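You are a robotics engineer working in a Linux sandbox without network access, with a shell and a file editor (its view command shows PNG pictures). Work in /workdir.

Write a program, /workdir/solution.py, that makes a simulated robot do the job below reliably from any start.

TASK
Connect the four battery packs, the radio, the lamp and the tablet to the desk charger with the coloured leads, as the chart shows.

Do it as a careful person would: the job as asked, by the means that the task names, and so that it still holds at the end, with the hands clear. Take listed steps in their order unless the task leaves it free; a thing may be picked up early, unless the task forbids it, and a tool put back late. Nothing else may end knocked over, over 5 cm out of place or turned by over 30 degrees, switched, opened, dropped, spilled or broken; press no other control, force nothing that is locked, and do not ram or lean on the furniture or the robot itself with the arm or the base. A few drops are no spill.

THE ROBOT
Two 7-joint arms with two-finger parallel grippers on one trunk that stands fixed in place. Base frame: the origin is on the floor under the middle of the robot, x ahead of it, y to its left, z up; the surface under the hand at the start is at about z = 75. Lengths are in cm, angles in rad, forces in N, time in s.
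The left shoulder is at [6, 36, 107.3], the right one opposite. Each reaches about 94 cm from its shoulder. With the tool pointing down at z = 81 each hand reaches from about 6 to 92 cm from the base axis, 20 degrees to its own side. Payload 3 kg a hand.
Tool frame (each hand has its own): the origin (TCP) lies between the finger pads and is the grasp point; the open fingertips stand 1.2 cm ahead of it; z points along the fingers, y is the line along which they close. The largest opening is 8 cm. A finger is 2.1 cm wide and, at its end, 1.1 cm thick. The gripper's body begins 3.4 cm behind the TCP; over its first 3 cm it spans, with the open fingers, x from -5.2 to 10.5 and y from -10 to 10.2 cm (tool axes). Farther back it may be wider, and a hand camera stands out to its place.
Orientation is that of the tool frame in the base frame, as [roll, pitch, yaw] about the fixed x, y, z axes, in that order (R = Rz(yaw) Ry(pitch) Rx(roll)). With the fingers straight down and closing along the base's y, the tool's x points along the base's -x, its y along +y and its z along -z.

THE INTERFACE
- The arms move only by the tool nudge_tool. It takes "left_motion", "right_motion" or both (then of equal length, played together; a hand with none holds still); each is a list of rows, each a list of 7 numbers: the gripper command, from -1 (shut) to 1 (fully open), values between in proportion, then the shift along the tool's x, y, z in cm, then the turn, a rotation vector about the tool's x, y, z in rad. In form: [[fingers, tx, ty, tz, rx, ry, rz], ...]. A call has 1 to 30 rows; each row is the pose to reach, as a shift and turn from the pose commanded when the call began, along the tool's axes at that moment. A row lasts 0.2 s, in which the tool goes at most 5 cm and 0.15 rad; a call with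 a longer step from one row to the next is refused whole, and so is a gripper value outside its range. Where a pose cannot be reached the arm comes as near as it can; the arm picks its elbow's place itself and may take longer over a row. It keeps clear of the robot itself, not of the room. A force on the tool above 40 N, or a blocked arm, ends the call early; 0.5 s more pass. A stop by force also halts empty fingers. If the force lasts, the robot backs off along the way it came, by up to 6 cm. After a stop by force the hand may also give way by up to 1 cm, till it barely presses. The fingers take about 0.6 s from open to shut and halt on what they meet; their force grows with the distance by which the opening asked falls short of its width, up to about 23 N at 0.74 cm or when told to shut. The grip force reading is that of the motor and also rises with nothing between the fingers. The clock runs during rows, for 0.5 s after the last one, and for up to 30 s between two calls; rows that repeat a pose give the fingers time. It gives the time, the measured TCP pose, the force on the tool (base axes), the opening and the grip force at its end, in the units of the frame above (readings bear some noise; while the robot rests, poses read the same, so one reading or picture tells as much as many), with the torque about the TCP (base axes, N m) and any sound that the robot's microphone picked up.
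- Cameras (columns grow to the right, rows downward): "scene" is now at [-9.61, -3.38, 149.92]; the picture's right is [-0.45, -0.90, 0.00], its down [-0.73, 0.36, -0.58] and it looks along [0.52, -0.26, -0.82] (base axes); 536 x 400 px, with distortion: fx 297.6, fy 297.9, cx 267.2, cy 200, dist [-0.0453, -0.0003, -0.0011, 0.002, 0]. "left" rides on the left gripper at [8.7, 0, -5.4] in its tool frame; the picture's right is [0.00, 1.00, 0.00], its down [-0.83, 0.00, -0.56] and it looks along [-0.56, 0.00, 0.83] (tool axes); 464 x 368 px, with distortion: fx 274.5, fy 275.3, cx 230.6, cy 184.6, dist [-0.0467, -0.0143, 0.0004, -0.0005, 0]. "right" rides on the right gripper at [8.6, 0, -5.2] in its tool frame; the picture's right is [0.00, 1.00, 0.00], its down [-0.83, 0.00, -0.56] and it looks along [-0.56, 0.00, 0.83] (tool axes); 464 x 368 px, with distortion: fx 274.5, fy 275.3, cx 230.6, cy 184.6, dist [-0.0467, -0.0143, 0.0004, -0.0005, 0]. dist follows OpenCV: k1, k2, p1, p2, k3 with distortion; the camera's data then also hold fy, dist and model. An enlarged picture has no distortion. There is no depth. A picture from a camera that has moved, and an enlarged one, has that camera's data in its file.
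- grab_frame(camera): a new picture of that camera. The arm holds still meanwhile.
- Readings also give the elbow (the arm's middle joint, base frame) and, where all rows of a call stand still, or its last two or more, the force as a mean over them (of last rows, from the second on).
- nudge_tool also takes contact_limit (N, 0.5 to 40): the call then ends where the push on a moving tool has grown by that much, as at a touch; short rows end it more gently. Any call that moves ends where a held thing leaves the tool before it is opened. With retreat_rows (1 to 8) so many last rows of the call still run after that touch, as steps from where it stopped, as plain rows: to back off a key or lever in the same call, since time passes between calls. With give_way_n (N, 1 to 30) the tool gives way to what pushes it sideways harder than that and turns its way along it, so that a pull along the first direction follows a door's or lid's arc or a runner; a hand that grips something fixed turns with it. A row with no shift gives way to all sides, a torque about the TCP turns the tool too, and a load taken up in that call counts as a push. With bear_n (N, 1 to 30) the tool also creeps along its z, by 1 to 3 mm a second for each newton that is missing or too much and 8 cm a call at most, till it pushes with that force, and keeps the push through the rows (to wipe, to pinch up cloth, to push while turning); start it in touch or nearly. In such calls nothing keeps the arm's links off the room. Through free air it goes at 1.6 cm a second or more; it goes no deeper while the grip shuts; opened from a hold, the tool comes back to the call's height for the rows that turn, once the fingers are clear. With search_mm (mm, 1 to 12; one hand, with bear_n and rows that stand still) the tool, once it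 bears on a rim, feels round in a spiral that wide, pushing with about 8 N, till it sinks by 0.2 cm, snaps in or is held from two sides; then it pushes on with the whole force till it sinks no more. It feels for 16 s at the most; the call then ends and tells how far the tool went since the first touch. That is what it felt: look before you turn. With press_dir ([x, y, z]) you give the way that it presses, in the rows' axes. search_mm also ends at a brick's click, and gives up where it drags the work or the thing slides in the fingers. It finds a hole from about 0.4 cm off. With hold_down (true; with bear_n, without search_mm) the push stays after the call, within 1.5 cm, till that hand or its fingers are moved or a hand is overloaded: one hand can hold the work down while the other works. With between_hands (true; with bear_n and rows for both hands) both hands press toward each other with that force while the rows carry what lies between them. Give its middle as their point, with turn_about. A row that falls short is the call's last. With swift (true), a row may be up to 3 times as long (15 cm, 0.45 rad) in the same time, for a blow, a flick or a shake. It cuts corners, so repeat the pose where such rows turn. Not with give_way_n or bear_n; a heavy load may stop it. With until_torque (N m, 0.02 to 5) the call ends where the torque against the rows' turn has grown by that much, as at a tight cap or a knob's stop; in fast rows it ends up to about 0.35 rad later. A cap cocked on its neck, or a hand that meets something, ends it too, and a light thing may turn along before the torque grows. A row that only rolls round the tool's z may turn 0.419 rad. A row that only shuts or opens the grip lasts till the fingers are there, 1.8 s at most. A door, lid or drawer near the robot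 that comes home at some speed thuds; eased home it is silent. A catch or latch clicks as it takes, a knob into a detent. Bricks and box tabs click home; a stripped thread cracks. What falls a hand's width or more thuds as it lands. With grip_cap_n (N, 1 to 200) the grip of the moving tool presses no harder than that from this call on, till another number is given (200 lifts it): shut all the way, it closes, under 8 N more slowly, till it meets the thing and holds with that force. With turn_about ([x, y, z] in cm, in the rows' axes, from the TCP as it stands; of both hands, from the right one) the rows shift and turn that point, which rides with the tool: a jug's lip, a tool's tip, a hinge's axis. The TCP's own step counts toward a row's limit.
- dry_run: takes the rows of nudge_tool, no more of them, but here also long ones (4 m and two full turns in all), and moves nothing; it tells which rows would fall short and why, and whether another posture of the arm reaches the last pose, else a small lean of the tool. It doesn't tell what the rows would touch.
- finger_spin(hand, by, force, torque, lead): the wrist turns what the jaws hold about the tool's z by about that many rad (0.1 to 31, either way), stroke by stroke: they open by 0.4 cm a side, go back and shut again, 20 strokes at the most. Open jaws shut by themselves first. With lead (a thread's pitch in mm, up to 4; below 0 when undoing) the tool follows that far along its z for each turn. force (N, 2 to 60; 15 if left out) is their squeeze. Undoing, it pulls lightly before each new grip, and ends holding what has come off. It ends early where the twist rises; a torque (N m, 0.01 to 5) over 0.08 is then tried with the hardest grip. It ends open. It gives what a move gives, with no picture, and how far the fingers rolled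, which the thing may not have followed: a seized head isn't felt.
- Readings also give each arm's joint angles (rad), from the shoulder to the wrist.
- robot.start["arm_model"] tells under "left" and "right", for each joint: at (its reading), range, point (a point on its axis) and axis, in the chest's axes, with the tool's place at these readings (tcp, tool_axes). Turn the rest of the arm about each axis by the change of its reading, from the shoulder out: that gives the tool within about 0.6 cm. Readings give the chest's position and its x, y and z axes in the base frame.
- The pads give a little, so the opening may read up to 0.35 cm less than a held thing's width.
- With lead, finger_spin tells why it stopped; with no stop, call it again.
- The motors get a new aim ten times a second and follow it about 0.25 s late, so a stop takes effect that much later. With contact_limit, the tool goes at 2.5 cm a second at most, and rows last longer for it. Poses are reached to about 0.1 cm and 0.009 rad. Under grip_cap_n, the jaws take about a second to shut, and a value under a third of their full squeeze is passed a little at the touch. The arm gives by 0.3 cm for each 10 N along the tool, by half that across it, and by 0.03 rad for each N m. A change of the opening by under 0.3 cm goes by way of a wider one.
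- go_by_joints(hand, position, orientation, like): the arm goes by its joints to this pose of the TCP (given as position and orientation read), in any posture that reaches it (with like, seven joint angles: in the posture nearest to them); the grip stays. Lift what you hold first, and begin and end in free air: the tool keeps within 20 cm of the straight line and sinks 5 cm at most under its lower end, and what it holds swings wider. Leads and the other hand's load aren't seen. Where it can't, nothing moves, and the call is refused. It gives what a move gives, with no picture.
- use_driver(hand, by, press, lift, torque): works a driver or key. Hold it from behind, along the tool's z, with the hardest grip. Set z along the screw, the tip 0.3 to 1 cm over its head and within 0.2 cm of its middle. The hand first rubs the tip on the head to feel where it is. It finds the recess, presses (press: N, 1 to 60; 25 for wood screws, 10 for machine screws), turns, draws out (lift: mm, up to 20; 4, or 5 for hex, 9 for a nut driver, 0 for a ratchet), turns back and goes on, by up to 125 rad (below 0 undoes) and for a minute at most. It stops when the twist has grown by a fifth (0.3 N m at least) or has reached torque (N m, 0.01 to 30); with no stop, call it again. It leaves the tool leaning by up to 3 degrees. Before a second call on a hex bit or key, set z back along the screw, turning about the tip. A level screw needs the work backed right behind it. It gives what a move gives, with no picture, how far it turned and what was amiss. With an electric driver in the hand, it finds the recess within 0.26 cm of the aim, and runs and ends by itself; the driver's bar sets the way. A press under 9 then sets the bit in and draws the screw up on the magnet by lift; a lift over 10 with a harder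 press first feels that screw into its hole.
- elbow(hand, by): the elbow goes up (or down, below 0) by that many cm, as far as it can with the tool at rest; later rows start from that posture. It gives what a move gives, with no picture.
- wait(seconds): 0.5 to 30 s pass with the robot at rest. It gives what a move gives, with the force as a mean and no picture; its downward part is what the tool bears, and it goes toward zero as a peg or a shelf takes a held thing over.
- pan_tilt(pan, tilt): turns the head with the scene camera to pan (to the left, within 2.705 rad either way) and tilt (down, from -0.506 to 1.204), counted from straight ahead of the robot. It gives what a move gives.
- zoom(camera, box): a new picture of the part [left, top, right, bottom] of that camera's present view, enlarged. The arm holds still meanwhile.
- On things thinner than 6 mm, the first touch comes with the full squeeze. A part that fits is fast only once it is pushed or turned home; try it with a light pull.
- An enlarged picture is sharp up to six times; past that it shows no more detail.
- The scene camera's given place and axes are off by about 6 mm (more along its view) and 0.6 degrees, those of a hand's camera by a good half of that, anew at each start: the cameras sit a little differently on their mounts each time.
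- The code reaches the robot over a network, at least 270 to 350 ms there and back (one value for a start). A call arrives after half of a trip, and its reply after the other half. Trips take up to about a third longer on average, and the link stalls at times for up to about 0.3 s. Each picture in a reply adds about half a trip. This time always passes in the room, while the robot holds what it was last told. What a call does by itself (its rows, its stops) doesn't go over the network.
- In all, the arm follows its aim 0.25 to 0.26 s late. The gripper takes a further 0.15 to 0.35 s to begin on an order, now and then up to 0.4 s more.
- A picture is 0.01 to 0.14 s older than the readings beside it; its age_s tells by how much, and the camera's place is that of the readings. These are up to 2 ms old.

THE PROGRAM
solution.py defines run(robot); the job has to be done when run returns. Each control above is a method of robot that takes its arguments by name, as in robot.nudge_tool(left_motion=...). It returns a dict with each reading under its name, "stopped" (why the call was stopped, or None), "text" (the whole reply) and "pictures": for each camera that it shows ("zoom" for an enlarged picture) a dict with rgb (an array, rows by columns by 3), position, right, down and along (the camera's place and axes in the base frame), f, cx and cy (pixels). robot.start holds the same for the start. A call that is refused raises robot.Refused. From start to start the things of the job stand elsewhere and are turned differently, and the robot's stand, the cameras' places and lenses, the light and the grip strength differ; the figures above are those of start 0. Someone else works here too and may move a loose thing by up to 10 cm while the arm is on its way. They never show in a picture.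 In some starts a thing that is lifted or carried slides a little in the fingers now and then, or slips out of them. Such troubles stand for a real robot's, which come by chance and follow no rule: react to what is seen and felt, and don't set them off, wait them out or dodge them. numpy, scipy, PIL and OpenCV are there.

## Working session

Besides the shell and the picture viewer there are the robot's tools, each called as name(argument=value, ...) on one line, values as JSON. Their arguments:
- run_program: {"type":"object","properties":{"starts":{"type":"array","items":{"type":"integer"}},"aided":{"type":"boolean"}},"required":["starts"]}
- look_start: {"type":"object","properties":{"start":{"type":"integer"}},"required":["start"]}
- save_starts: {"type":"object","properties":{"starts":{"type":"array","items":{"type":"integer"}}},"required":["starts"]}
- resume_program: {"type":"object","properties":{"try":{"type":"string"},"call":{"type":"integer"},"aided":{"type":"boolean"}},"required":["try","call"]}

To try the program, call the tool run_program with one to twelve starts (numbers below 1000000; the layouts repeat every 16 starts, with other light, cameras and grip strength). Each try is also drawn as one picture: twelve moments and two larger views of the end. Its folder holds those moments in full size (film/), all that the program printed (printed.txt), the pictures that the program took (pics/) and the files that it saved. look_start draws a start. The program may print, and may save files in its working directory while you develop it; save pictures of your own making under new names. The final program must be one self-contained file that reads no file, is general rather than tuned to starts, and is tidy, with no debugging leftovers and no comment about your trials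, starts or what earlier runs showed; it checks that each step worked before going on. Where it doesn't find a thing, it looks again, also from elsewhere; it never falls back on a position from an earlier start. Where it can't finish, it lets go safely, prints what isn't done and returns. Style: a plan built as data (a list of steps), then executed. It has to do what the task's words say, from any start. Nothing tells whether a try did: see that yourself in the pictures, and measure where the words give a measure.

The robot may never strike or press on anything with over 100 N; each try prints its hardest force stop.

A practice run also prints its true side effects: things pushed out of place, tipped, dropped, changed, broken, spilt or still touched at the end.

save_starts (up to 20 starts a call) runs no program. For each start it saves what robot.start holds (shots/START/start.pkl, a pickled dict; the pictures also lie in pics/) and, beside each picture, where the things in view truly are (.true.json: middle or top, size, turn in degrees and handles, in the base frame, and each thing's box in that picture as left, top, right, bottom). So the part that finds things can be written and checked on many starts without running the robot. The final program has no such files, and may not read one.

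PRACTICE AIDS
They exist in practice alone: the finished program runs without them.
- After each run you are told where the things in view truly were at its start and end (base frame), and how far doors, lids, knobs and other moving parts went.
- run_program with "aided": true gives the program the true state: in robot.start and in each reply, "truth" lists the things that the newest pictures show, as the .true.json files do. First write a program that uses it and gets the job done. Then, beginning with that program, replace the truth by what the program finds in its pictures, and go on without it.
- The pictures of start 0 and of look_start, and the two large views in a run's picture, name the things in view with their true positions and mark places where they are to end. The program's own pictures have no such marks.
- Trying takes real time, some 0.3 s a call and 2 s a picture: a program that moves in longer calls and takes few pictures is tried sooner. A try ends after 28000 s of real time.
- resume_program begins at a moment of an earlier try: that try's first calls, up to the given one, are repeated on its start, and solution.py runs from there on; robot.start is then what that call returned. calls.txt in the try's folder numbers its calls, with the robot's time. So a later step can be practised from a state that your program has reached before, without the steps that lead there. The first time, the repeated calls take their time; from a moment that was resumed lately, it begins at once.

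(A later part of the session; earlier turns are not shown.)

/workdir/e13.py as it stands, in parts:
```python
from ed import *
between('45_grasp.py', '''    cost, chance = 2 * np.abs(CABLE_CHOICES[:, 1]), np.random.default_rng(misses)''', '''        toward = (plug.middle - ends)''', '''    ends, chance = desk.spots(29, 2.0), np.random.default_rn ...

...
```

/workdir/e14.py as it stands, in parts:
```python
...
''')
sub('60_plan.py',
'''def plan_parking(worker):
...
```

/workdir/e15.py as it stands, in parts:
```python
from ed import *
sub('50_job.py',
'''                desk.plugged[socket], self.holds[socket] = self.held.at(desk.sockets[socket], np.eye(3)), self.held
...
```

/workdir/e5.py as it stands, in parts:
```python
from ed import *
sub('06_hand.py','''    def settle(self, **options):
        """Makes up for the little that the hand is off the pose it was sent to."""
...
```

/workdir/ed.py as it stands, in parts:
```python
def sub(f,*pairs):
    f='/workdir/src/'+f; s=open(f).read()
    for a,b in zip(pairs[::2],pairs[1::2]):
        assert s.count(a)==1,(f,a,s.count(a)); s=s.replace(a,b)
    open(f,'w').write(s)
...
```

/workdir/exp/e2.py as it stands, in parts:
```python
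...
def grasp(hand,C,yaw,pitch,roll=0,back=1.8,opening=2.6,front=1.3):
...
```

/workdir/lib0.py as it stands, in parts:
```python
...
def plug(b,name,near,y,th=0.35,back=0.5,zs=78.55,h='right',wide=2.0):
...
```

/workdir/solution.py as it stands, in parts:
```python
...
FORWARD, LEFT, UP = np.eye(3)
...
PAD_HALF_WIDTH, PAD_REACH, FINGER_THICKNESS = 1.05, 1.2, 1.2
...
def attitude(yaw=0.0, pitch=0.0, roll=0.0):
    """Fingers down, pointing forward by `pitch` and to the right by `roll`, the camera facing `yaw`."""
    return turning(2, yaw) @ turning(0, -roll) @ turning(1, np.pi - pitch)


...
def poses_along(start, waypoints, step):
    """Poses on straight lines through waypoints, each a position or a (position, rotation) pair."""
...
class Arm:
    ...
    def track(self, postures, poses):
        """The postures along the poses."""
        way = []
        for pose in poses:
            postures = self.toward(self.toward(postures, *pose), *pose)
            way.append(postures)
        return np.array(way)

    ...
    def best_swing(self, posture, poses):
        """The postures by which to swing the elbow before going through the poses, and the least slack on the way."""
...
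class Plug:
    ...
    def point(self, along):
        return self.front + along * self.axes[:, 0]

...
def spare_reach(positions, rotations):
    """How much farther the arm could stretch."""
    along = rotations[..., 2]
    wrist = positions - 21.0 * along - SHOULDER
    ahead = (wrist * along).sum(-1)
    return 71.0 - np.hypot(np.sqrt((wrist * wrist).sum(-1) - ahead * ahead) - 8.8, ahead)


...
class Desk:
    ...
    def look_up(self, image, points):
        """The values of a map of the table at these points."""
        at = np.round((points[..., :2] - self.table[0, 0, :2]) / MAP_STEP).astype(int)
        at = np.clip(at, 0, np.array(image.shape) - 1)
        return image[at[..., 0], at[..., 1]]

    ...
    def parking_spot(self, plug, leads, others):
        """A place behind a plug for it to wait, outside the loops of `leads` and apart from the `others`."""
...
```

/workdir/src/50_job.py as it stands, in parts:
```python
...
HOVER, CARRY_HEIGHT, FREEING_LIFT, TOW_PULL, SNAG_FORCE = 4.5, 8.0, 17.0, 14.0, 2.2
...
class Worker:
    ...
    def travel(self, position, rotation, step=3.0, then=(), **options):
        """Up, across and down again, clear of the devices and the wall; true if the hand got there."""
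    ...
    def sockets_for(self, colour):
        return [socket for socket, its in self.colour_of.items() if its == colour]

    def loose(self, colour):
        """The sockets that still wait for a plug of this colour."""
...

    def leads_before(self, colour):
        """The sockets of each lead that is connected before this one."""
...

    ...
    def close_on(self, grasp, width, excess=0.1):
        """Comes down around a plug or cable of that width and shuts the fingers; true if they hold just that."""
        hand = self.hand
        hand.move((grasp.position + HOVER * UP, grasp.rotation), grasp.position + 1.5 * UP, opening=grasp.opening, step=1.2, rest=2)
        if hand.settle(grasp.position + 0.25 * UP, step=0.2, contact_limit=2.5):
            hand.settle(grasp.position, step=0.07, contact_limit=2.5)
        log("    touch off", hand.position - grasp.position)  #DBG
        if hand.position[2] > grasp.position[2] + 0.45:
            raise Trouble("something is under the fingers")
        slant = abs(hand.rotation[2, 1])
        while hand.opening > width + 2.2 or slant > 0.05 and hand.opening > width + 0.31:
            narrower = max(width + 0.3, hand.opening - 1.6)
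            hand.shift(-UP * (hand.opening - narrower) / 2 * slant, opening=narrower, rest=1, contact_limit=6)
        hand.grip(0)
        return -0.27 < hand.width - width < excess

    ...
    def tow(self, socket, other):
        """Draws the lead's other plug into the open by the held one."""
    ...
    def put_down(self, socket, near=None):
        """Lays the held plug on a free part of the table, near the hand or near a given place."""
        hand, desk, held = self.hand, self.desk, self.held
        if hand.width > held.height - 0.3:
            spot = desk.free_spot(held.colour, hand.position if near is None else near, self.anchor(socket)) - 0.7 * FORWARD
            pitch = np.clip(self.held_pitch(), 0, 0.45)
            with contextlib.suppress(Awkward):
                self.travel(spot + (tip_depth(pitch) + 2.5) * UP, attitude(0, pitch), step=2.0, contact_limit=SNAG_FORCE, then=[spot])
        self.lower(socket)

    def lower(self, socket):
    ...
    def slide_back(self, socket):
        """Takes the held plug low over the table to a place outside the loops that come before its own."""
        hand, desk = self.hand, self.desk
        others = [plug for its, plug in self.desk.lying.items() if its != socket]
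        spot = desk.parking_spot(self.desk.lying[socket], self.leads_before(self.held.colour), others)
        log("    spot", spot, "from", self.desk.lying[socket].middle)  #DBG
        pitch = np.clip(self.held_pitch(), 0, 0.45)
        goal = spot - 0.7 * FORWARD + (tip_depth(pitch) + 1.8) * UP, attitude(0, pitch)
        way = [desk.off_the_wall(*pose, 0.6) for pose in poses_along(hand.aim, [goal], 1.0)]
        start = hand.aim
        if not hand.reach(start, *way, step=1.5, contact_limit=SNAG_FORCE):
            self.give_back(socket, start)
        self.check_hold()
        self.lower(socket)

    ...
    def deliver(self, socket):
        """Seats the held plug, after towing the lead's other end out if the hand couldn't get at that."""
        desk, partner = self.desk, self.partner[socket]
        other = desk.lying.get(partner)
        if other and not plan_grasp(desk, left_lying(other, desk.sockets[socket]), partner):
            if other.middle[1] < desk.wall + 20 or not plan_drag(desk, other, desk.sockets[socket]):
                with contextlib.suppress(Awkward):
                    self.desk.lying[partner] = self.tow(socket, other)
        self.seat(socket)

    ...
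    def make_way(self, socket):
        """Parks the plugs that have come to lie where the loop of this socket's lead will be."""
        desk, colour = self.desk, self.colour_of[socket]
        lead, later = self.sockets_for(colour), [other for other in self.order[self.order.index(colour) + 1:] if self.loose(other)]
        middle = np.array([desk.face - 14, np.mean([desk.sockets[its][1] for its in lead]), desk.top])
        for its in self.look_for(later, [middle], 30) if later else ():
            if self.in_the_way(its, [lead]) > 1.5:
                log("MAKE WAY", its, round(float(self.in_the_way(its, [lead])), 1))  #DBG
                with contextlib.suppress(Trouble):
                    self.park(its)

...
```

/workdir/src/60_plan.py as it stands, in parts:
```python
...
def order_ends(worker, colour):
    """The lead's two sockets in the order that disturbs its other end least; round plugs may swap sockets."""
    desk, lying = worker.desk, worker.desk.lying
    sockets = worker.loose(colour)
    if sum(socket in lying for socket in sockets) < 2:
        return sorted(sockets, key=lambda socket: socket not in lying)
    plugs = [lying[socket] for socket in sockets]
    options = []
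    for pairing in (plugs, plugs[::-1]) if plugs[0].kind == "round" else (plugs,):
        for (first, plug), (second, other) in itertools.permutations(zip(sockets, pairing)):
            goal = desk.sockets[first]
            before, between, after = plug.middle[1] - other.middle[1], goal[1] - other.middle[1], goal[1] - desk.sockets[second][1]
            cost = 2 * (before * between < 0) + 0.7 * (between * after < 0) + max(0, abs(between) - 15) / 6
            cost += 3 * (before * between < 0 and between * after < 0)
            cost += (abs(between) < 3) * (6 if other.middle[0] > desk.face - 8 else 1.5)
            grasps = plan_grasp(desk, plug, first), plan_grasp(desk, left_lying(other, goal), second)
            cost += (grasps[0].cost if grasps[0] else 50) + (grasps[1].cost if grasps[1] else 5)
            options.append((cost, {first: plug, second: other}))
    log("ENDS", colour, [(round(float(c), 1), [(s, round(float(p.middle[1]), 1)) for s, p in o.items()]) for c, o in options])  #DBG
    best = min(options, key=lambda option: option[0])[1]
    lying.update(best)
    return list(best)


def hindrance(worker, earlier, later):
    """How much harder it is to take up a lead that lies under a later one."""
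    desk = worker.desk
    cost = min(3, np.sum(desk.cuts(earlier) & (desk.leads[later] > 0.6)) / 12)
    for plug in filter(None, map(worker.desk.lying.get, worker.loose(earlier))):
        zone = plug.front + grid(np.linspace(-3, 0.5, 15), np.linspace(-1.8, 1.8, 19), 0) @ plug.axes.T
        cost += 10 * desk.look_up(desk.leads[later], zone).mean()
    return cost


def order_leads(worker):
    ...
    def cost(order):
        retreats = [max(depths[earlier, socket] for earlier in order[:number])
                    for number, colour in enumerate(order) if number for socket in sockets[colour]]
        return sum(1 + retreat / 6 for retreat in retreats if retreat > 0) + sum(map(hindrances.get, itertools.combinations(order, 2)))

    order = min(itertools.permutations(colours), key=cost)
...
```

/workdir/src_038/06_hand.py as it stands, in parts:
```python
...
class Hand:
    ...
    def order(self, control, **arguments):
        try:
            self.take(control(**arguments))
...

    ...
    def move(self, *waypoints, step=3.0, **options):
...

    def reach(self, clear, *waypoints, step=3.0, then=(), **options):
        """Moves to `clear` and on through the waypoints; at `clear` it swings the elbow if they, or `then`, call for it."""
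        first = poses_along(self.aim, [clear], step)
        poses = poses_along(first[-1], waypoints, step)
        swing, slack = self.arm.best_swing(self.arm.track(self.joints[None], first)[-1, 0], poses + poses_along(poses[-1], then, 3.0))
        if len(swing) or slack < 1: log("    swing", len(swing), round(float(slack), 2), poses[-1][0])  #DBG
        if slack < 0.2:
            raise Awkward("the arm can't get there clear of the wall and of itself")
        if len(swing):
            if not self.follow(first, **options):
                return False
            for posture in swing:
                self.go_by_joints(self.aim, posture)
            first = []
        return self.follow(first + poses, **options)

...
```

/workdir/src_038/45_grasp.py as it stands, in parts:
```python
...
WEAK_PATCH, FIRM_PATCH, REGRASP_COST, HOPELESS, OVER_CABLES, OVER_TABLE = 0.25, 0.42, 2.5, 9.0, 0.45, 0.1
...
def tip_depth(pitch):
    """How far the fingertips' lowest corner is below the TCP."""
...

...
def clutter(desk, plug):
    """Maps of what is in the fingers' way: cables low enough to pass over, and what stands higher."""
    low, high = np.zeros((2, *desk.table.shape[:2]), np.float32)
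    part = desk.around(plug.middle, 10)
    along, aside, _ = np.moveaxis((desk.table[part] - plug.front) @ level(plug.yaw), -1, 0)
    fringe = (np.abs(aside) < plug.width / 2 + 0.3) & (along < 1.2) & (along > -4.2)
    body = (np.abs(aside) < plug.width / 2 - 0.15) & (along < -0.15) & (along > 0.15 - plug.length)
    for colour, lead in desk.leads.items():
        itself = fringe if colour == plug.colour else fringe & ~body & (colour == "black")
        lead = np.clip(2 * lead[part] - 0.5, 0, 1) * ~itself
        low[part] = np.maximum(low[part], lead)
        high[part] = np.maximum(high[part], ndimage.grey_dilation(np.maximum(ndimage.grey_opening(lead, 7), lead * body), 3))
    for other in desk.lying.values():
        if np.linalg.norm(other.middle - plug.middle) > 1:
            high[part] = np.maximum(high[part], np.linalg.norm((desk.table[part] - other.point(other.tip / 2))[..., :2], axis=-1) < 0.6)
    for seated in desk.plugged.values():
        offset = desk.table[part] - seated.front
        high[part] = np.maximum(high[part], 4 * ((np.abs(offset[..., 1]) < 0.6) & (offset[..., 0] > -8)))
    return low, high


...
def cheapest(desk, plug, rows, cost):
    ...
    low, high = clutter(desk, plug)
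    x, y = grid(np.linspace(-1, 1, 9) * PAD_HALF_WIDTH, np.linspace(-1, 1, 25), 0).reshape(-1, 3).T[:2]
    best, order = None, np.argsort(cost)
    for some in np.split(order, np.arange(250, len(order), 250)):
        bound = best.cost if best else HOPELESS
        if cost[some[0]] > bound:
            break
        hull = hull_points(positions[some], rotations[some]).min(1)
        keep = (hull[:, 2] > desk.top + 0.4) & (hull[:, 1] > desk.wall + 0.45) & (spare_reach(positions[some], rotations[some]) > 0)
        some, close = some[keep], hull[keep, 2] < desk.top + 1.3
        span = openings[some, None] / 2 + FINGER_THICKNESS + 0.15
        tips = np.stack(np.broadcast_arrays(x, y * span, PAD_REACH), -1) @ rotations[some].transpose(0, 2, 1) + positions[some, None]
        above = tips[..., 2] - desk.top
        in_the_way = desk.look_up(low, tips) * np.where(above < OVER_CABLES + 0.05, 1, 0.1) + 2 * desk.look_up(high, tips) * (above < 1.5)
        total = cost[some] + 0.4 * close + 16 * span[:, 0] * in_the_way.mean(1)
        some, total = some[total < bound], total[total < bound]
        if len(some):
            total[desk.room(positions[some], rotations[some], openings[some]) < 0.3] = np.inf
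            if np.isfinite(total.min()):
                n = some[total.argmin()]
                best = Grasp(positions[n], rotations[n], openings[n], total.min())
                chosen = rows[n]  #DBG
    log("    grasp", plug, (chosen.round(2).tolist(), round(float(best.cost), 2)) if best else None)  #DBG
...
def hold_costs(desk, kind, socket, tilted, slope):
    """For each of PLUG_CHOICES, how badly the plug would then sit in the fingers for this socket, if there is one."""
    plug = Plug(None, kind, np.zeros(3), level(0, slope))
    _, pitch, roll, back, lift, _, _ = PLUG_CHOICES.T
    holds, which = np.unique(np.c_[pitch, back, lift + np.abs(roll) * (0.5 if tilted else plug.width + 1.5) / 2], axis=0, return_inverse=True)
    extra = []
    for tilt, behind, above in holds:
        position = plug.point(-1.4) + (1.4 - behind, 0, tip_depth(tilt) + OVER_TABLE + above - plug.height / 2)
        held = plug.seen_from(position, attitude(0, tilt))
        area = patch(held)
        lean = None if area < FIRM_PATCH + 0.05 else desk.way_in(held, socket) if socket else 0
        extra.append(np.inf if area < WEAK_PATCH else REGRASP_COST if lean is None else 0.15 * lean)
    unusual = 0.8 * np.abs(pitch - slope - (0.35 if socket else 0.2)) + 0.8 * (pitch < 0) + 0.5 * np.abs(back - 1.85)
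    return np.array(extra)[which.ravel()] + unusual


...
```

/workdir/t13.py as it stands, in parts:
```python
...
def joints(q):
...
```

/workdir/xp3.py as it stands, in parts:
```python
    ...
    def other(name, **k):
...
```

```bash
cd /workdir && cat > e16.py <<'EOF'
from ed import *
sub('06_hand.py',
'''        swing, slack = self.arm.best_swing(self.arm.track(self.joints[None], first)[-1, 0], poses + poses_along(poses[-1], then, 3.0))
''','''        posture = self.arm.track(self.joints[None], first)[-1, 0]
        swing, slack = self.arm.best_swing(posture, poses + poses_along(poses[-1], then, 3.0))
''')
sub('45_grasp.py',
'''            high[part] = np.maximum(high[part], np.linalg.norm((desk.table[part] - other.point(other.tip / 2))[..., :2], axis=-1) < 0.6)
''','''            from_tip = np.linalg.norm((desk.table[part] - other.point(other.tip / 2))[..., :2], axis=-1)
            high[part] = np.maximum(high[part], from_tip < 0.6)
''',
'''        keep = (hull[:, 2] > desk.top + 0.4) & (hull[:, 1] > desk.wall + 0.45) & (spare_reach(positions[some], rotations[some]) > 0)
''','''        keep = (hull[:, 2] > desk.top + 0.4) & (hull[:, 1] > desk.wall + 0.45)
        keep &= spare_reach(positions[some], rotations[some]) > 0
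''',
'''        tips = np.stack(np.broadcast_arrays(x, y * span, PAD_REACH), -1) @ rotations[some].transpose(0, 2, 1) + positions[some, None]
''','''        tips = np.stack(np.broadcast_arrays(x, y * span, PAD_REACH), -1)
        tips = tips @ rotations[some].transpose(0, 2, 1) + positions[some, None]
''',
'''        in_the_way = desk.look_up(low, tips) * np.where(above < OVER_CABLES + 0.05, 1, 0.1) + 2 * desk.look_up(high, tips) * (above < 1.5)
''','''        in_the_way = (desk.look_up(low, tips) * np.where(above < OVER_CABLES + 0.05, 1, 0.1)
                      + 2 * desk.look_up(high, tips) * (above < 1.5))
''',
'''    holds, which = np.unique(np.c_[pitch, back, lift + np.abs(roll) * (0.5 if tilted else plug.width + 1.5) / 2], axis=0, return_inverse=True)
''','''    raised = lift + np.abs(roll) * (0.5 if tilted else plug.width + 1.5) / 2
    holds, which = np.unique(np.c_[pitch, back, raised], axis=0, return_inverse=True)
''')
sub('50_job.py',
'''        hand.move((grasp.position + HOVER * UP, grasp.rotation), grasp.position + 1.5 * UP, opening=grasp.opening, step=1.2, rest=2)
''','''        hand.move((grasp.position + HOVER * UP, grasp.rotation), grasp.position + 1.5 * UP,
                  opening=grasp.opening, step=1.2, rest=2)
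''',
'''                self.travel(spot + (tip_depth(pitch) + 2.5) * UP, attitude(0, pitch), step=2.0, contact_limit=SNAG_FORCE, then=[spot])
''','''                self.travel(spot + (tip_depth(pitch) + 2.5) * UP, attitude(0, pitch),
                            step=2.0, contact_limit=SNAG_FORCE, then=[spot])
''',
'''        lead, later = self.sockets_for(colour), [other for other in self.order[self.order.index(colour) + 1:] if self.loose(other)]
''','''        lead = self.sockets_for(colour)
        later = [other for other in self.order[self.order.index(colour) + 1:] if self.loose(other)]
''',
'''                    self.desk.lying[partner] = self.tow(socket, other)''','''                    desk.lying[partner] = self.tow(socket, other)''',
'''        others = [plug for its, plug in self.desk.lying.items() if its != socket]
        spot = desk.parking_spot(self.desk.lying[socket], self.leads_before(self.held.colour), others)
''','''        others = [plug for its, plug in desk.lying.items() if its != socket]
        spot = desk.parking_spot(desk.lying[socket], self.leads_before(self.held.colour), others)
''')
sub('60_plan.py',
'''            before, between, after = plug.middle[1] - other.middle[1], goal[1] - other.middle[1], goal[1] - desk.sockets[second][1]
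''','''            before, between = plug.middle[1] - other.middle[1], goal[1] - other.middle[1]
            after = goal[1] - desk.sockets[second][1]
''',
'''        return sum(1 + retreat / 6 for retreat in retreats if retreat > 0) + sum(map(hindrances.get, itertools.combinations(order, 2)))
''','''        return (sum(1 + retreat / 6 for retreat in retreats if retreat > 0)
                + sum(map(hindrances.get, itertools.combinations(order, 2))))
''',
'''map(worker.desk.lying.get, worker.loose(earlier))''','''map(desk.lying.get, worker.loose(earlier))''')
EOF
python e16.py && sed -i '1i # ---------------------------------------------------------------- survey\n' src/25_survey.py && python build.py final && awk 'length>130{print FNR": "$0}' solution.py; python names.py; python build.py; rm -rf src_039; cp -r src src_039
```

```text
2041 lines
unused sort_colours mask
never used run
ATTR? self STEP 690
long lines 0
2106 lines
```

run_program(starts=[336,337,348,350,351,367,349,344,345,346,383,352])

```text
start 336: the program ran to its end; ended at 1464 s after 587 calls; force stops 1, the hardest at 40 N; side effects: none; picture: runs/040_start336/film.png
truly, at the start (base frame, cm): yellow charging lead middle [34.5, 1.0, 75.2]; yellow barrel plug middle [46.7, 2.2, 75.5], turned -95.0 degrees; yellow barrel plug middle [46.3, -2.6, 75.5], turned -95.0 degrees; black charging lead middle [41.4, -8.7, 75.2]; black barrel plug middle [52.7, -3.7, 75.5], turned -77.0 degrees; black barrel plug middle [53.8, -8.4, 75.5], turned -77.0 degrees; red charging lead middle [37.9, -17.7, 75.2]; red barrel plug middle [49.4, -13.0, 75.5], turned -79.0 degrees; red barrel plug middle [50.1, -17.8, 75.5], turned -80.0 degrees; blue charging lead middle [32.5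, -24.7, 75.3]; blue barrel plug middle [44.0, -26.0, 75.5], turned -111.0 degrees; blue barrel plug middle [44.0, -30.7, 75.5], turned -111.0 degrees; green charging lead middle [41.9, -33.6, 75.2]; green flat plug middle [54.1, -35.8, 75.4], turned -111.0 degrees; green small plug middle [52.2, -40.2, 75.4], turned -112.0 degrees; orange charging lead middle [33.3, -44.0, 75.2]
truly, at the end (base frame, cm): yellow charging lead middle [46.2, -10.9, 77.1]; yellow barrel plug middle [55.3, -20.3, 78.6], turned -89.0 degrees; yellow barrel plug middle [55.3, -6.5, 78.5], turned -89.0 degrees; black charging lead middle [45.0, -7.6, 77.9]; black barrel plug middle [55.3, 0.3, 78.6], turned -90.0 degrees; black barrel plug middle [55.3, -14.5, 78.5], turned 89.0 degrees; red charging lead middle [44.4, -13.6, 76.5]; red barrel plug middle [55.3, -3.2, 78.6], turned -87.0 degrees; red barrel plug middle [55.3, -23.2, 78.6], turned -90.0 degrees; blue charging lead middle [45.1, -7.6, 77.6]; blue barrel plug middle [55.3, -17.4, 78.6], turned -90.0 degrees; blue barrel plug middle [55.3, 3.7, 78.6], turned -90.0 degrees; green charging lead middle [46.0, -46.6, 76.5]; green flat plug middle [55.3, -32.9, 78.6], turned -90.0 degrees; green small plug middle [55.2, -60.7, 78.6], turned -90.0 degrees; orange charging lead middle [45.1, -39.4, 76.6]
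All leads are connected.

start 337: the program ran to its end; ended at 1521 s after 640 calls; force stops 0; side effects: none; picture: runs/040_start337/film.png
truly, at the start (base frame, cm): yellow charging lead middle [43.0, 9.7, 75.2]; yellow barrel plug middle [55.3, 9.3, 75.5], turned -103.0 degrees; yellow barrel plug middle [54.2, 4.6, 75.5], turned -103.0 degrees; black charging lead middle [44.7, -13.6, 75.3]; black barrel plug middle [54.5, -6.2, 75.5], turned -63.0 degrees; black barrel plug middle [56.7, -10.5, 75.5], turned -63.0 degrees; red charging lead middle [33.1, -19.1, 75.3]; red barrel plug middle [45.1, -14.5, 75.5], turned -75.0 degrees; red barrel plug middle [44.5, -19.1, 75.6], turned -69.0 degrees; blue charging lead middle [41.2, -23.9, 75.3]; blue barrel plug middle [52.0, -20.5, 75.5], turned -86.0 degrees; blue barrel plug middle [54.2, -24.5, 75.5], turned -83.0 degrees; green charging lead middle [40.3, -37.5, 75.2]; green flat plug middle [52.5, -35.7, 75.4], turned -93.0 degrees; green small plug middle [52.1, -40.5, 75.4], turned -93.0 degrees; orange charging lead middle [35.2, -54.0, 75.2]
truly, at the end (base frame, cm): yellow charging lead middle [45.1, -12.9, 76.8]; yellow barrel plug middle [55.3, -20.2, 78.6], turned -91.0 degrees; yellow barrel plug middle [55.3, -6.5, 78.6], turned -90.0 degrees; black charging lead middle [44.1, -5.7, 76.5]; black barrel plug middle [55.3, 0.3, 78.6], turned -90.0 degrees; black barrel plug middle [55.3, -14.5, 78.6], turned -90.0 degrees; red charging lead middle [44.4, -12.9, 76.8]; red barrel plug middle [55.3, -3.1, 78.6], turned -90.0 degrees; red barrel plug middle [55.3, -23.2, 78.6], turned -90.0 degrees; blue charging lead middle [46.2, -7.1, 76.9]; blue barrel plug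 middle [55.3, -17.4, 78.6], turned -90.0 degrees; blue barrel plug middle [55.3, 3.7, 78.6], turned -90.0 degrees; green charging lead middle [45.9, -46.6, 76.8]; green flat plug middle [55.3, -32.9, 78.6], turned -90.0 degrees; green small plug middle [55.2, -60.7, 78.6], turned -90.0 degrees; orange charging lead middle [45.1, -39.4, 76.8]
All leads are connected.

start 348: the program ran to its end; ended at 1466 s after 585 calls; force stops 0; side effects: none; picture: runs/040_start348/film.png
truly, at the start (base frame, cm): yellow charging lead middle [40.7, 6.9, 75.2]; yellow barrel plug middle [52.6, 10.1, 75.5], turned -86.0 degrees; yellow barrel plug middle [52.9, 5.4, 75.5], turned -86.0 degrees; black charging lead middle [35.2, -8.7, 75.2]; black barrel plug middle [47.5, -8.1, 75.5], turned -99.0 degrees; black barrel plug middle [46.8, -12.9, 75.5], turned -99.0 degrees; red charging lead middle [35.9, -20.4, 75.2]; red barrel plug middle [47.6, -16.9, 75.5], turned -85.0 degrees; red barrel plug middle [48.1, -21.6, 75.5], turned -85.0 degrees; blue charging lead middle [42.7, -33.6, 75.2]; blue barrel plug middle [54.3, -32.6, 75.5], turned -84.0 degrees; blue barrel plug middle [54.8, -37.3, 75.5], turned -83.0 degrees; green charging lead middle [35.9, -38.2, 75.2]; green flat plug middle [48.2, -37.7, 75.4], turned -99.0 degrees; green small plug middle [47.4, -42.4, 75.4], turned -99.0 degrees; orange charging lead middle [32.9, -47.7, 75.2]
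truly, at the end (base frame, cm): yellow charging lead middle [44.9, -13.3, 76.7]; yellow barrel plug middle [55.3, -20.3, 78.6], turned -90.0 degrees; yellow barrel plug middle [55.3, -6.5, 78.5], turned -90.0 degrees; black charging lead middle [43.9, -6.8, 76.4]; black barrel plug middle [55.3, 0.3, 78.5], turned -90.0 degrees; black barrel plug middle [55.3, -14.5, 78.6], turned -90.0 degrees; red charging lead middle [44.5, -13.3, 76.5]; red barrel plug middle [55.3, -3.1, 78.5], turned -90.0 degrees; red barrel plug middle [55.3, -23.2, 78.6], turned -90.0 degrees; blue charging lead middle [46.2, -6.7, 77.3]; blue barrel plug middle [55.3, -17.4, 78.6], turned -90.0 degrees; blue barrel plug middle [55.3, 3.7, 78.6], turned -90.0 degrees; green charging lead middle [45.9, -46.7, 76.8]; green flat plug middle [55.3, -32.9, 78.6], turned -90.0 degrees; green small plug middle [55.2, -60.7, 78.6], turned -90.0 degrees; orange charging lead middle [45.1, -39.2, 76.5]
All leads are connected.

start 350: the program ran to its end; ended at 1590 s after 649 calls; force stops 0; side effects: none; picture: runs/040_start350/film.png
truly, at the start (base frame, cm): yellow charging lead middle [29.6, 4.8, 75.2]; yellow barrel plug middle [39.1, 11.1, 75.5], turned -69.0 degrees; yellow barrel plug middle [42.1, 8.2, 75.5], turned -73.0 degrees; black charging lead middle [31.9, -0.7, 76.4]; black barrel plug middle [43.7, 2.8, 75.7], turned -73.0 degrees; black barrel plug middle [43.9, -2.0, 75.5], turned -100.0 degrees; red charging lead middle [41.8, -0.8, 75.2]; red barrel plug middle [53.2, 3.5, 75.5], turned -80.0 degrees; red barrel plug middle [54.1, -1.2, 75.5], turned -80.0 degrees; blue charging lead middle [38.6, -17.9, 75.2]; blue barrel plug middle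 [50.6, -15.0, 75.5], turned -87.0 degrees; blue barrel plug middle [50.8, -19.7, 75.5], turned -87.0 degrees; green charging lead middle [39.1, -27.9, 75.2]; green flat plug middle [50.9, -24.6, 75.4], turned -86.0 degrees; green small plug middle [51.1, -29.4, 75.4], turned -86.0 degrees; orange charging lead middle [31.2, -36.0, 75.2]
truly, at the end (base frame, cm): yellow charging lead middle [45.0, -3.9, 76.9]; yellow barrel plug middle [55.3, -10.3, 78.6], turned -90.0 degrees; yellow barrel plug middle [55.3, 3.5, 78.6], turned -89.0 degrees; black charging lead middle [43.9, 2.4, 76.5]; black barrel plug middle [55.3, 10.3, 78.6], turned -90.0 degrees; black barrel plug middle [55.3, -4.5, 78.6], turned -90.0 degrees; red charging lead middle [44.5, -3.3, 76.4]; red barrel plug middle [55.3, 6.9, 78.5], turned -89.0 degrees; red barrel plug middle [55.3, -13.2, 78.6], turned -89.0 degrees; blue charging lead middle [45.9, 3.2, 77.4]; blue barrel plug middle [55.3, -7.4, 78.5], turned -90.0 degrees; blue barrel plug middle [55.3, 13.7, 78.6], turned -90.0 degrees; green charging lead middle [46.0, -36.6, 76.5]; green flat plug middle [55.3, -22.9, 78.6], turned -90.0 degrees; green small plug middle [55.2, -50.7, 78.6], turned -90.0 degrees; orange charging lead middle [45.1, -29.4, 76.7]
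All leads are connected.

start 351: the program ran to its end; ended at 2579 s after 1079 calls; force stops 0; side effects: none; picture: runs/040_start351/film.png
truly, at the start (base frame, cm): yellow charging lead middle [50.8, 4.6, 75.2]; yellow barrel plug middle [63.0, 6.4, 75.5], turned -92.0 degrees; yellow barrel plug middle [62.8, 1.6, 75.5], turned -92.0 degrees; black charging lead middle [47.0, -8.7, 75.4]; black barrel plug middle [57.9, -2.8, 75.6], turned -70.0 degrees; black barrel plug middle [59.1, -7.2, 75.6], turned -71.0 degrees; red charging lead middle [52.8, -8.5, 75.2]; red barrel plug middle [64.2, -13.2, 75.5], turned -125.0 degrees; red barrel plug middle [61.5, -17.1, 75.5], turned -123.0 degrees; blue charging lead middle [47.7, -24.4, 75.2]; blue barrel plug middle [59.6, -21.3, 75.5], turned -86.0 degrees; blue barrel plug middle [59.9, -26.1, 75.5], turned -86.0 degrees; green charging lead middle [44.4, -33.8, 75.3]; green flat plug middle [56.9, -33.6, 75.4], turned -96.0 degrees; green small plug middle [55.4, -38.2, 75.5], turned -101.0 degrees; orange charging lead middle [51.9, -33.5, 75.4]
truly, at the end (base frame, cm): yellow charging lead middle [54.9, -8.1, 76.7]; yellow barrel plug middle [65.3, -15.3, 78.6], turned -90.0 degrees; yellow barrel plug middle [65.3, -1.5, 78.6], turned -90.0 degrees; black charging lead middle [53.9, -2.3, 76.3]; black barrel plug middle [65.3, 5.3, 78.6], turned -90.0 degrees; black barrel plug middle [65.3, -9.5, 78.6], turned -90.0 degrees; red charging lead middle [61.2, -5.4, 77.1]; red barrel plug middle [65.3, 1.9, 78.5], turned -90.0 degrees; red barrel plug middle [65.3, -18.2, 78.6], turned -90.0 degrees; blue charging lead middle [56.3, -1.9, 77.1]; blue barrel plug middle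 [65.3, -12.4, 78.6], turned -91.0 degrees; blue barrel plug middle [65.3, 8.7, 78.6], turned -90.0 degrees; green charging lead middle [59.3, -42.0, 77.8]; green flat plug middle [65.3, -27.9, 78.6], turned -90.0 degrees; green small plug middle [65.2, -55.7, 78.6], turned -90.0 degrees; orange charging lead middle [55.3, -34.3, 76.4]
port C: its plug wasn't found
port C: its plug wasn't found
port C: its plug wasn't found
All leads are connected.

start 367: the program ran to its end; ended at 2097 s after 856 calls; force stops 0; side effects: none; picture: runs/040_start367/film.png
truly, at the start (base frame, cm): yellow charging lead middle [50.8, 4.6, 75.2]; yellow barrel plug middle [63.0, 6.4, 75.5], turned -92.0 degrees; yellow barrel plug middle [62.8, 1.6, 75.5], turned -92.0 degrees; black charging lead middle [47.0, -8.7, 75.4]; black barrel plug middle [57.9, -2.8, 75.6], turned -70.0 degrees; black barrel plug middle [59.1, -7.2, 75.6], turned -71.0 degrees; red charging lead middle [52.8, -8.5, 75.2]; red barrel plug middle [64.2, -13.2, 75.5], turned -125.0 degrees; red barrel plug middle [61.5, -17.1, 75.5], turned -123.0 degrees; blue charging lead middle [47.7, -24.4, 75.2]; blue barrel plug middle [59.6, -21.3, 75.5], turned -86.0 degrees; blue barrel plug middle [59.9, -26.1, 75.5], turned -86.0 degrees; green charging lead middle [44.4, -33.8, 75.3]; green flat plug middle [56.9, -33.6, 75.4], turned -96.0 degrees; green small plug middle [55.4, -38.2, 75.5], turned -101.0 degrees; orange charging lead middle [51.9, -33.5, 75.4]
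truly, at the end (base frame, cm): yellow charging lead middle [54.9, -7.2, 76.5]; yellow barrel plug middle [65.3, -15.3, 78.6], turned -91.0 degrees; yellow barrel plug middle [65.3, -1.5, 78.6], turned -90.0 degrees; black charging lead middle [56.2, 0.0, 76.6]; black barrel plug middle [65.3, -9.5, 78.6], turned -2.0 degrees; black barrel plug middle [65.3, 5.3, 78.6], turned -90.0 degrees; red charging lead middle [59.7, -5.9, 76.7]; red barrel plug middle [65.3, 1.9, 78.5], turned -90.0 degrees; red barrel plug middle [65.3, -18.1, 78.6], turned -92.0 degrees; blue charging lead middle [56.1, -3.2, 77.4]; blue barrel plug middle [65.3, -12.3, 78.6], turned -91.0 degrees; blue barrel plug middle [65.3, 8.7, 78.6], turned -91.0 degrees; green charging lead middle [56.2, -41.3, 76.5]; green flat plug middle [65.3, -27.9, 78.6], turned -90.0 degrees; green small plug middle [65.2, -55.7, 78.6], turned -90.0 degrees; orange charging lead middle [55.6, -33.9, 76.1]
All leads are connected.

start 349: the program ran to its end; ended at 1599 s after 671 calls; force stops 0; side effects: none; picture: runs/040_start349/film.png
truly, at the start (base frame, cm): yellow charging lead middle [54.9, 9.8, 75.2]; yellow barrel plug middle [67.1, 12.1, 75.5], turned -91.0 degrees; yellow barrel plug middle [67.0, 7.3, 75.5], turned -91.0 degrees; black charging lead middle [54.1, 3.4, 75.2]; black barrel plug middle [66.4, 3.8, 75.5], turned -99.0 degrees; black barrel plug middle [65.6, -0.9, 75.5], turned -99.0 degrees; red charging lead middle [55.4, -4.7, 76.5]; red barrel plug middle [67.4, -2.7, 75.5], turned -103.0 degrees; red barrel plug middle [67.1, -7.5, 75.5], turned -46.0 degrees; blue charging lead middle [54.4, -9.7, 75.3]; blue barrel plug middle [65.9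, -14.3, 75.5], turned -125.0 degrees; blue barrel plug middle [63.1, -18.2, 75.5], turned -123.0 degrees; green charging lead middle [56.8, -29.5, 75.2]; green flat plug middle [69.0, -28.0, 75.4], turned -94.0 degrees; green small plug middle [68.6, -32.8, 75.4], turned -94.0 degrees; orange charging lead middle [52.5, -44.0, 75.2]
truly, at the end (base frame, cm): yellow charging lead middle [64.8, -3.5, 77.1]; yellow barrel plug middle [75.3, -10.3, 78.6], turned -90.0 degrees; yellow barrel plug middle [75.3, 3.5, 78.6], turned -90.0 degrees; black charging lead middle [64.0, 4.0, 76.5]; black barrel plug middle [75.3, 10.3, 78.6], turned -90.0 degrees; black barrel plug middle [75.3, -4.5, 78.6], turned -90.0 degrees; red charging lead middle [65.0, -3.3, 76.9]; red barrel plug middle [75.3, 6.9, 78.6], turned -90.0 degrees; red barrel plug middle [75.3, -13.2, 78.6], turned -90.0 degrees; blue charging lead middle [66.3, 2.7, 77.0]; blue barrel plug middle [75.3, -7.4, 78.6], turned -90.0 degrees; blue barrel plug middle [75.3, 13.7, 78.6], turned -90.0 degrees; green charging lead middle [66.0, -36.5, 76.8]; green flat plug middle [75.3, -22.9, 78.6], turned -90.0 degrees; green small plug middle [75.2, -50.7, 78.6], turned -90.0 degrees; orange charging lead middle [65.1, -29.4, 76.7]
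All leads are connected.

start 344: the program ran to its end; ended at 1546 s after 658 calls; force stops 1, the hardest at 40 N; side effects: none; picture: runs/040_start344/film.png
truly, at the start (base frame, cm): yellow charging lead middle [45.0, 11.6, 75.3]; yellow barrel plug middle [56.6, 15.7, 75.5], turned -82.0 degrees; yellow barrel plug middle [57.3, 11.0, 75.6], turned -82.0 degrees; black charging lead middle [40.8, -6.2, 74.9]; black barrel plug middle [53.5, -3.3, 75.5], turned -87.0 degrees; black barrel plug middle [52.1, -9.6, 75.6], turned -89.0 degrees; red charging lead middle [54.6, 7.0, 75.2]; red barrel plug middle [66.4, 3.5, 75.5], turned -118.0 degrees; red barrel plug middle [64.1, -0.8, 75.5], turned -118.0 degrees; blue charging lead middle [51.9, -9.0, 75.2]; blue barrel plug middle [64.0, -8.4, 75.5], turned -101.0 degrees; blue barrel plug middle [63.7, -13.4, 75.5], turned -96.0 degrees; green charging lead middle [51.9, -22.8, 75.3]; green flat plug middle [62.9, -19.6, 75.4], turned -97.0 degrees; green small plug middle [64.8, -24.5, 75.4], turned -87.0 degrees; orange charging lead middle [44.6, -24.9, 75.2]
truly, at the end (base frame, cm): yellow charging lead middle [59.0, 2.5, 76.5]; yellow barrel plug middle [70.3, 8.5, 78.6], turned -90.0 degrees; yellow barrel plug middle [70.3, -5.3, 78.6], turned -89.0 degrees; black charging lead middle [60.2, 8.2, 77.0]; black barrel plug middle [70.3, 0.5, 78.6], turned -90.0 degrees; black barrel plug middle [70.3, 15.3, 78.7], turned -90.0 degrees; red charging lead middle [59.5, 1.5, 76.4]; red barrel plug middle [70.3, 11.9, 78.5], turned -87.0 degrees; red barrel plug middle [70.3, -8.2, 78.6], turned -90.0 degrees; blue charging lead middle [60.8, 7.6, 77.8]; blue barrel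 plug middle [70.3, -2.4, 78.6], turned -90.0 degrees; blue barrel plug middle [70.3, 18.7, 78.6], turned -90.0 degrees; green charging lead middle [60.9, -31.7, 76.5]; green flat plug middle [70.3, -17.9, 78.6], turned -88.0 degrees; green small plug middle [70.2, -45.7, 78.6], turned -90.0 degrees; orange charging lead middle [60.1, -24.5, 76.9]
All leads are connected.

start 345: the program ran to its end; ended at 1527 s after 619 calls; force stops 2, the hardest at 40 N; side effects: none; picture: runs/040_start345/film.png
truly, at the start (base frame, cm): yellow charging lead middle [37.3, -2.3, 75.2]; yellow barrel plug middle [49.3, 0.3, 75.5], turned -89.0 degrees; yellow barrel plug middle [49.4, -4.5, 75.5], turned -89.0 degrees; black charging lead middle [46.1, -8.2, 75.2]; black barrel plug middle [58.2, -6.0, 75.5], turned -91.0 degrees; black barrel plug middle [58.2, -10.8, 75.5], turned -91.0 degrees; red charging lead middle [45.6, -16.2, 75.2]; red barrel plug middle [57.9, -16.5, 75.5], turned -103.0 degrees; red barrel plug middle [56.9, -21.2, 75.5], turned -103.0 degrees; blue charging lead middle [45.6, -31.0, 75.2]; blue barrel plug middle [56.5, -25.3, 75.5], turned -74.0 degrees; blue barrel plug middle [57.8, -29.9, 75.5], turned -74.0 degrees; green charging lead middle [45.9, -46.1, 75.4]; green flat plug middle [56.5, -39.8, 75.5], turned -69.0 degrees; green small plug middle [57.6, -43.6, 75.5], turned -74.0 degrees; orange charging lead middle [46.1, -46.2, 75.4]
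truly, at the end (base frame, cm): yellow charging lead middle [49.9, -18.4, 77.0]; yellow barrel plug middle [60.3, -25.3, 78.6], turned -89.0 degrees; yellow barrel plug middle [60.3, -11.5, 78.6], turned -90.0 degrees; black charging lead middle [49.0, -11.0, 76.6]; black barrel plug middle [60.3, -4.7, 78.6], turned -90.0 degrees; black barrel plug middle [60.3, -19.5, 78.6], turned -90.0 degrees; red charging lead middle [49.5, -18.6, 76.7]; red barrel plug middle [60.3, -8.1, 78.6], turned -90.0 degrees; red barrel plug middle [60.3, -28.2, 78.6], turned -90.0 degrees; blue charging lead middle [50.4, -12.4, 77.5]; blue barrel plug middle [60.3, -22.4, 78.6], turned -90.0 degrees; blue barrel plug middle [60.3, -1.3, 78.6], turned -90.0 degrees; green charging lead middle [51.0, -52.0, 76.8]; green flat plug middle [60.3, -37.9, 78.6], turned -90.0 degrees; green small plug middle [60.2, -65.7, 78.5], turned -90.0 degrees; orange charging lead middle [50.4, -43.9, 76.4]
All leads are connected.

start 346: the program ran to its end; ended at 1583 s after 612 calls; force stops 0; side effects: none; picture: runs/040_start346/film.png
truly, at the start (base frame, cm): yellow charging lead middle [48.3, 24.4, 75.2]; yellow barrel plug middle [60.3, 21.8, 75.5], turned -113.0 degrees; yellow barrel plug middle [58.4, 17.4, 75.5], turned -113.0 degrees; black charging lead middle [44.7, 3.1, 75.3]; black barrel plug middle [53.6, 12.1, 75.5], turned -54.0 degrees; black barrel plug middle [56.0, 7.4, 75.5], turned -57.0 degrees; red charging lead middle [41.3, 1.0, 75.5]; red barrel plug middle [52.7, -2.1, 75.6], turned -103.0 degrees; red barrel plug middle [52.9, 4.0, 75.6], turned -67.0 degrees; blue charging lead middle [46.9, -18.4, 75.2]; blue barrel plug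 middle [59.2, -19.1, 75.5], turned -105.0 degrees; blue barrel plug middle [58.0, -23.8, 75.5], turned -105.0 degrees; green charging lead middle [38.8, -18.4, 75.3]; green flat plug middle [51.1, -19.3, 75.4], turned -105.0 degrees; green small plug middle [49.6, -23.9, 75.4], turned -105.0 degrees; orange charging lead middle [47.4, -39.3, 75.2]
truly, at the end (base frame, cm): yellow charging lead middle [50.0, 2.1, 76.8]; yellow barrel plug middle [60.3, -5.3, 78.6], turned -90.0 degrees; yellow barrel plug middle [60.3, 8.5, 78.6], turned -90.0 degrees; black charging lead middle [52.5, 3.1, 77.5]; black barrel plug middle [60.3, 15.3, 78.6], turned -72.0 degrees; black barrel plug middle [60.3, 0.5, 78.6], turned -91.0 degrees; red charging lead middle [52.2, 2.2, 76.6]; red barrel plug middle [60.3, -8.2, 78.6], turned -90.0 degrees; red barrel plug middle [60.3, 11.9, 78.5], turned -88.0 degrees; blue charging lead middle [50.8, 7.9, 77.6]; blue barrel plug middle [60.3, -2.4, 78.6], turned -90.0 degrees; blue barrel plug middle [60.3, 18.7, 78.6], turned -91.0 degrees; green charging lead middle [51.0, -31.9, 76.8]; green flat plug middle [60.3, -17.9, 78.6], turned -90.0 degrees; green small plug middle [60.2, -45.7, 78.6], turned -90.0 degrees; orange charging lead middle [50.3, -24.3, 76.6]
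All leads are connected.

start 383: the program ran to its end; ended at 1290 s after 518 calls; force stops 0; side effects: none; picture: runs/040_start383/film.png
truly, at the start (base frame, cm): yellow charging lead middle [50.8, 4.6, 75.2]; yellow barrel plug middle [63.0, 6.4, 75.5], turned -92.0 degrees; yellow barrel plug middle [62.8, 1.6, 75.5], turned -92.0 degrees; black charging lead middle [47.0, -8.7, 75.4]; black barrel plug middle [57.9, -2.8, 75.6], turned -70.0 degrees; black barrel plug middle [59.1, -7.2, 75.6], turned -71.0 degrees; red charging lead middle [52.8, -8.5, 75.2]; red barrel plug middle [64.2, -13.2, 75.5], turned -125.0 degrees; red barrel plug middle [61.5, -17.1, 75.5], turned -123.0 degrees; blue charging lead middle [47.7, -24.4, 75.2]; blue barrel plug middle [59.6, -21.3, 75.5], turned -86.0 degrees; blue barrel plug middle [59.9, -26.1, 75.5], turned -86.0 degrees; green charging lead middle [44.4, -33.8, 75.3]; green flat plug middle [56.9, -33.6, 75.4], turned -96.0 degrees; green small plug middle [55.4, -38.2, 75.5], turned -101.0 degrees; orange charging lead middle [51.9, -33.5, 75.4]
truly, at the end (base frame, cm): yellow charging lead middle [54.8, -8.0, 76.8]; yellow barrel plug middle [65.3, -15.3, 78.6], turned -90.0 degrees; yellow barrel plug middle [65.3, -1.5, 78.6], turned -90.0 degrees; black charging lead middle [53.9, -1.8, 76.4]; black barrel plug middle [65.3, 5.3, 78.6], turned -90.0 degrees; black barrel plug middle [65.3, -9.5, 78.6], turned -90.0 degrees; red charging lead middle [59.0, -6.0, 76.9]; red barrel plug middle [65.3, 2.0, 78.5], turned -91.0 degrees; red barrel plug middle [65.3, -18.2, 78.6], turned -90.0 degrees; blue charging lead middle [56.2, -1.9, 77.2]; blue barrel plug middle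 [65.3, -12.4, 78.6], turned -90.0 degrees; blue barrel plug middle [65.3, 8.7, 78.5], turned -90.0 degrees; green charging lead middle [56.0, -41.5, 76.9]; green flat plug middle [65.3, -27.9, 78.6], turned -89.0 degrees; green small plug middle [65.2, -55.7, 78.6], turned -90.0 degrees; orange charging lead middle [55.2, -34.0, 76.5]
All leads are connected.

start 352: the program ran to its end; ended at 1483 s after 607 calls; force stops 0; side effects: none; picture: runs/040_start352/film.png
truly, at the start (base frame, cm): yellow charging lead middle [34.5, 1.0, 75.2]; yellow barrel plug middle [46.7, 2.2, 75.5], turned -95.0 degrees; yellow barrel plug middle [46.3, -2.6, 75.5], turned -95.0 degrees; black charging lead middle [41.4, -8.7, 75.2]; black barrel plug middle [52.7, -3.7, 75.5], turned -77.0 degrees; black barrel plug middle [53.8, -8.4, 75.5], turned -77.0 degrees; red charging lead middle [37.9, -17.7, 75.2]; red barrel plug middle [49.4, -13.0, 75.5], turned -79.0 degrees; red barrel plug middle [50.1, -17.8, 75.5], turned -80.0 degrees; blue charging lead middle [32.5, -24.7, 75.3]; blue barrel plug middle [44.0, -26.0, 75.5], turned -111.0 degrees; blue barrel plug middle [44.0, -30.7, 75.5], turned -111.0 degrees; green charging lead middle [41.9, -33.6, 75.2]; green flat plug middle [54.1, -35.8, 75.4], turned -111.0 degrees; green small plug middle [52.2, -40.2, 75.4], turned -112.0 degrees; orange charging lead middle [33.3, -44.0, 75.2]
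truly, at the end (base frame, cm): yellow charging lead middle [44.8, -13.4, 77.0]; yellow barrel plug middle [55.3, -20.3, 78.6], turned -90.0 degrees; yellow barrel plug middle [55.3, -6.5, 78.5], turned -89.0 degrees; black charging lead middle [43.9, -7.2, 76.4]; black barrel plug middle [55.3, 0.3, 78.6], turned -90.0 degrees; black barrel plug middle [55.3, -14.5, 78.6], turned -90.0 degrees; red charging lead middle [44.5, -13.6, 76.6]; red barrel plug middle [55.3, -3.1, 78.6], turned -90.0 degrees; red barrel plug middle [55.3, -23.2, 78.6], turned -89.0 degrees; blue charging lead middle [46.3, -6.9, 77.1]; blue barrel plug middle [55.3, -17.4, 78.6], turned -90.0 degrees; blue barrel plug middle [55.3, 3.7, 78.6], turned -90.0 degrees; green charging lead middle [46.0, -46.7, 76.5]; green flat plug middle [55.3, -32.9, 78.6], turned -89.0 degrees; green small plug middle [55.2, -60.7, 78.6], turned -90.0 degrees; orange charging lead middle [45.1, -39.4, 76.7]
All leads are connected.
```

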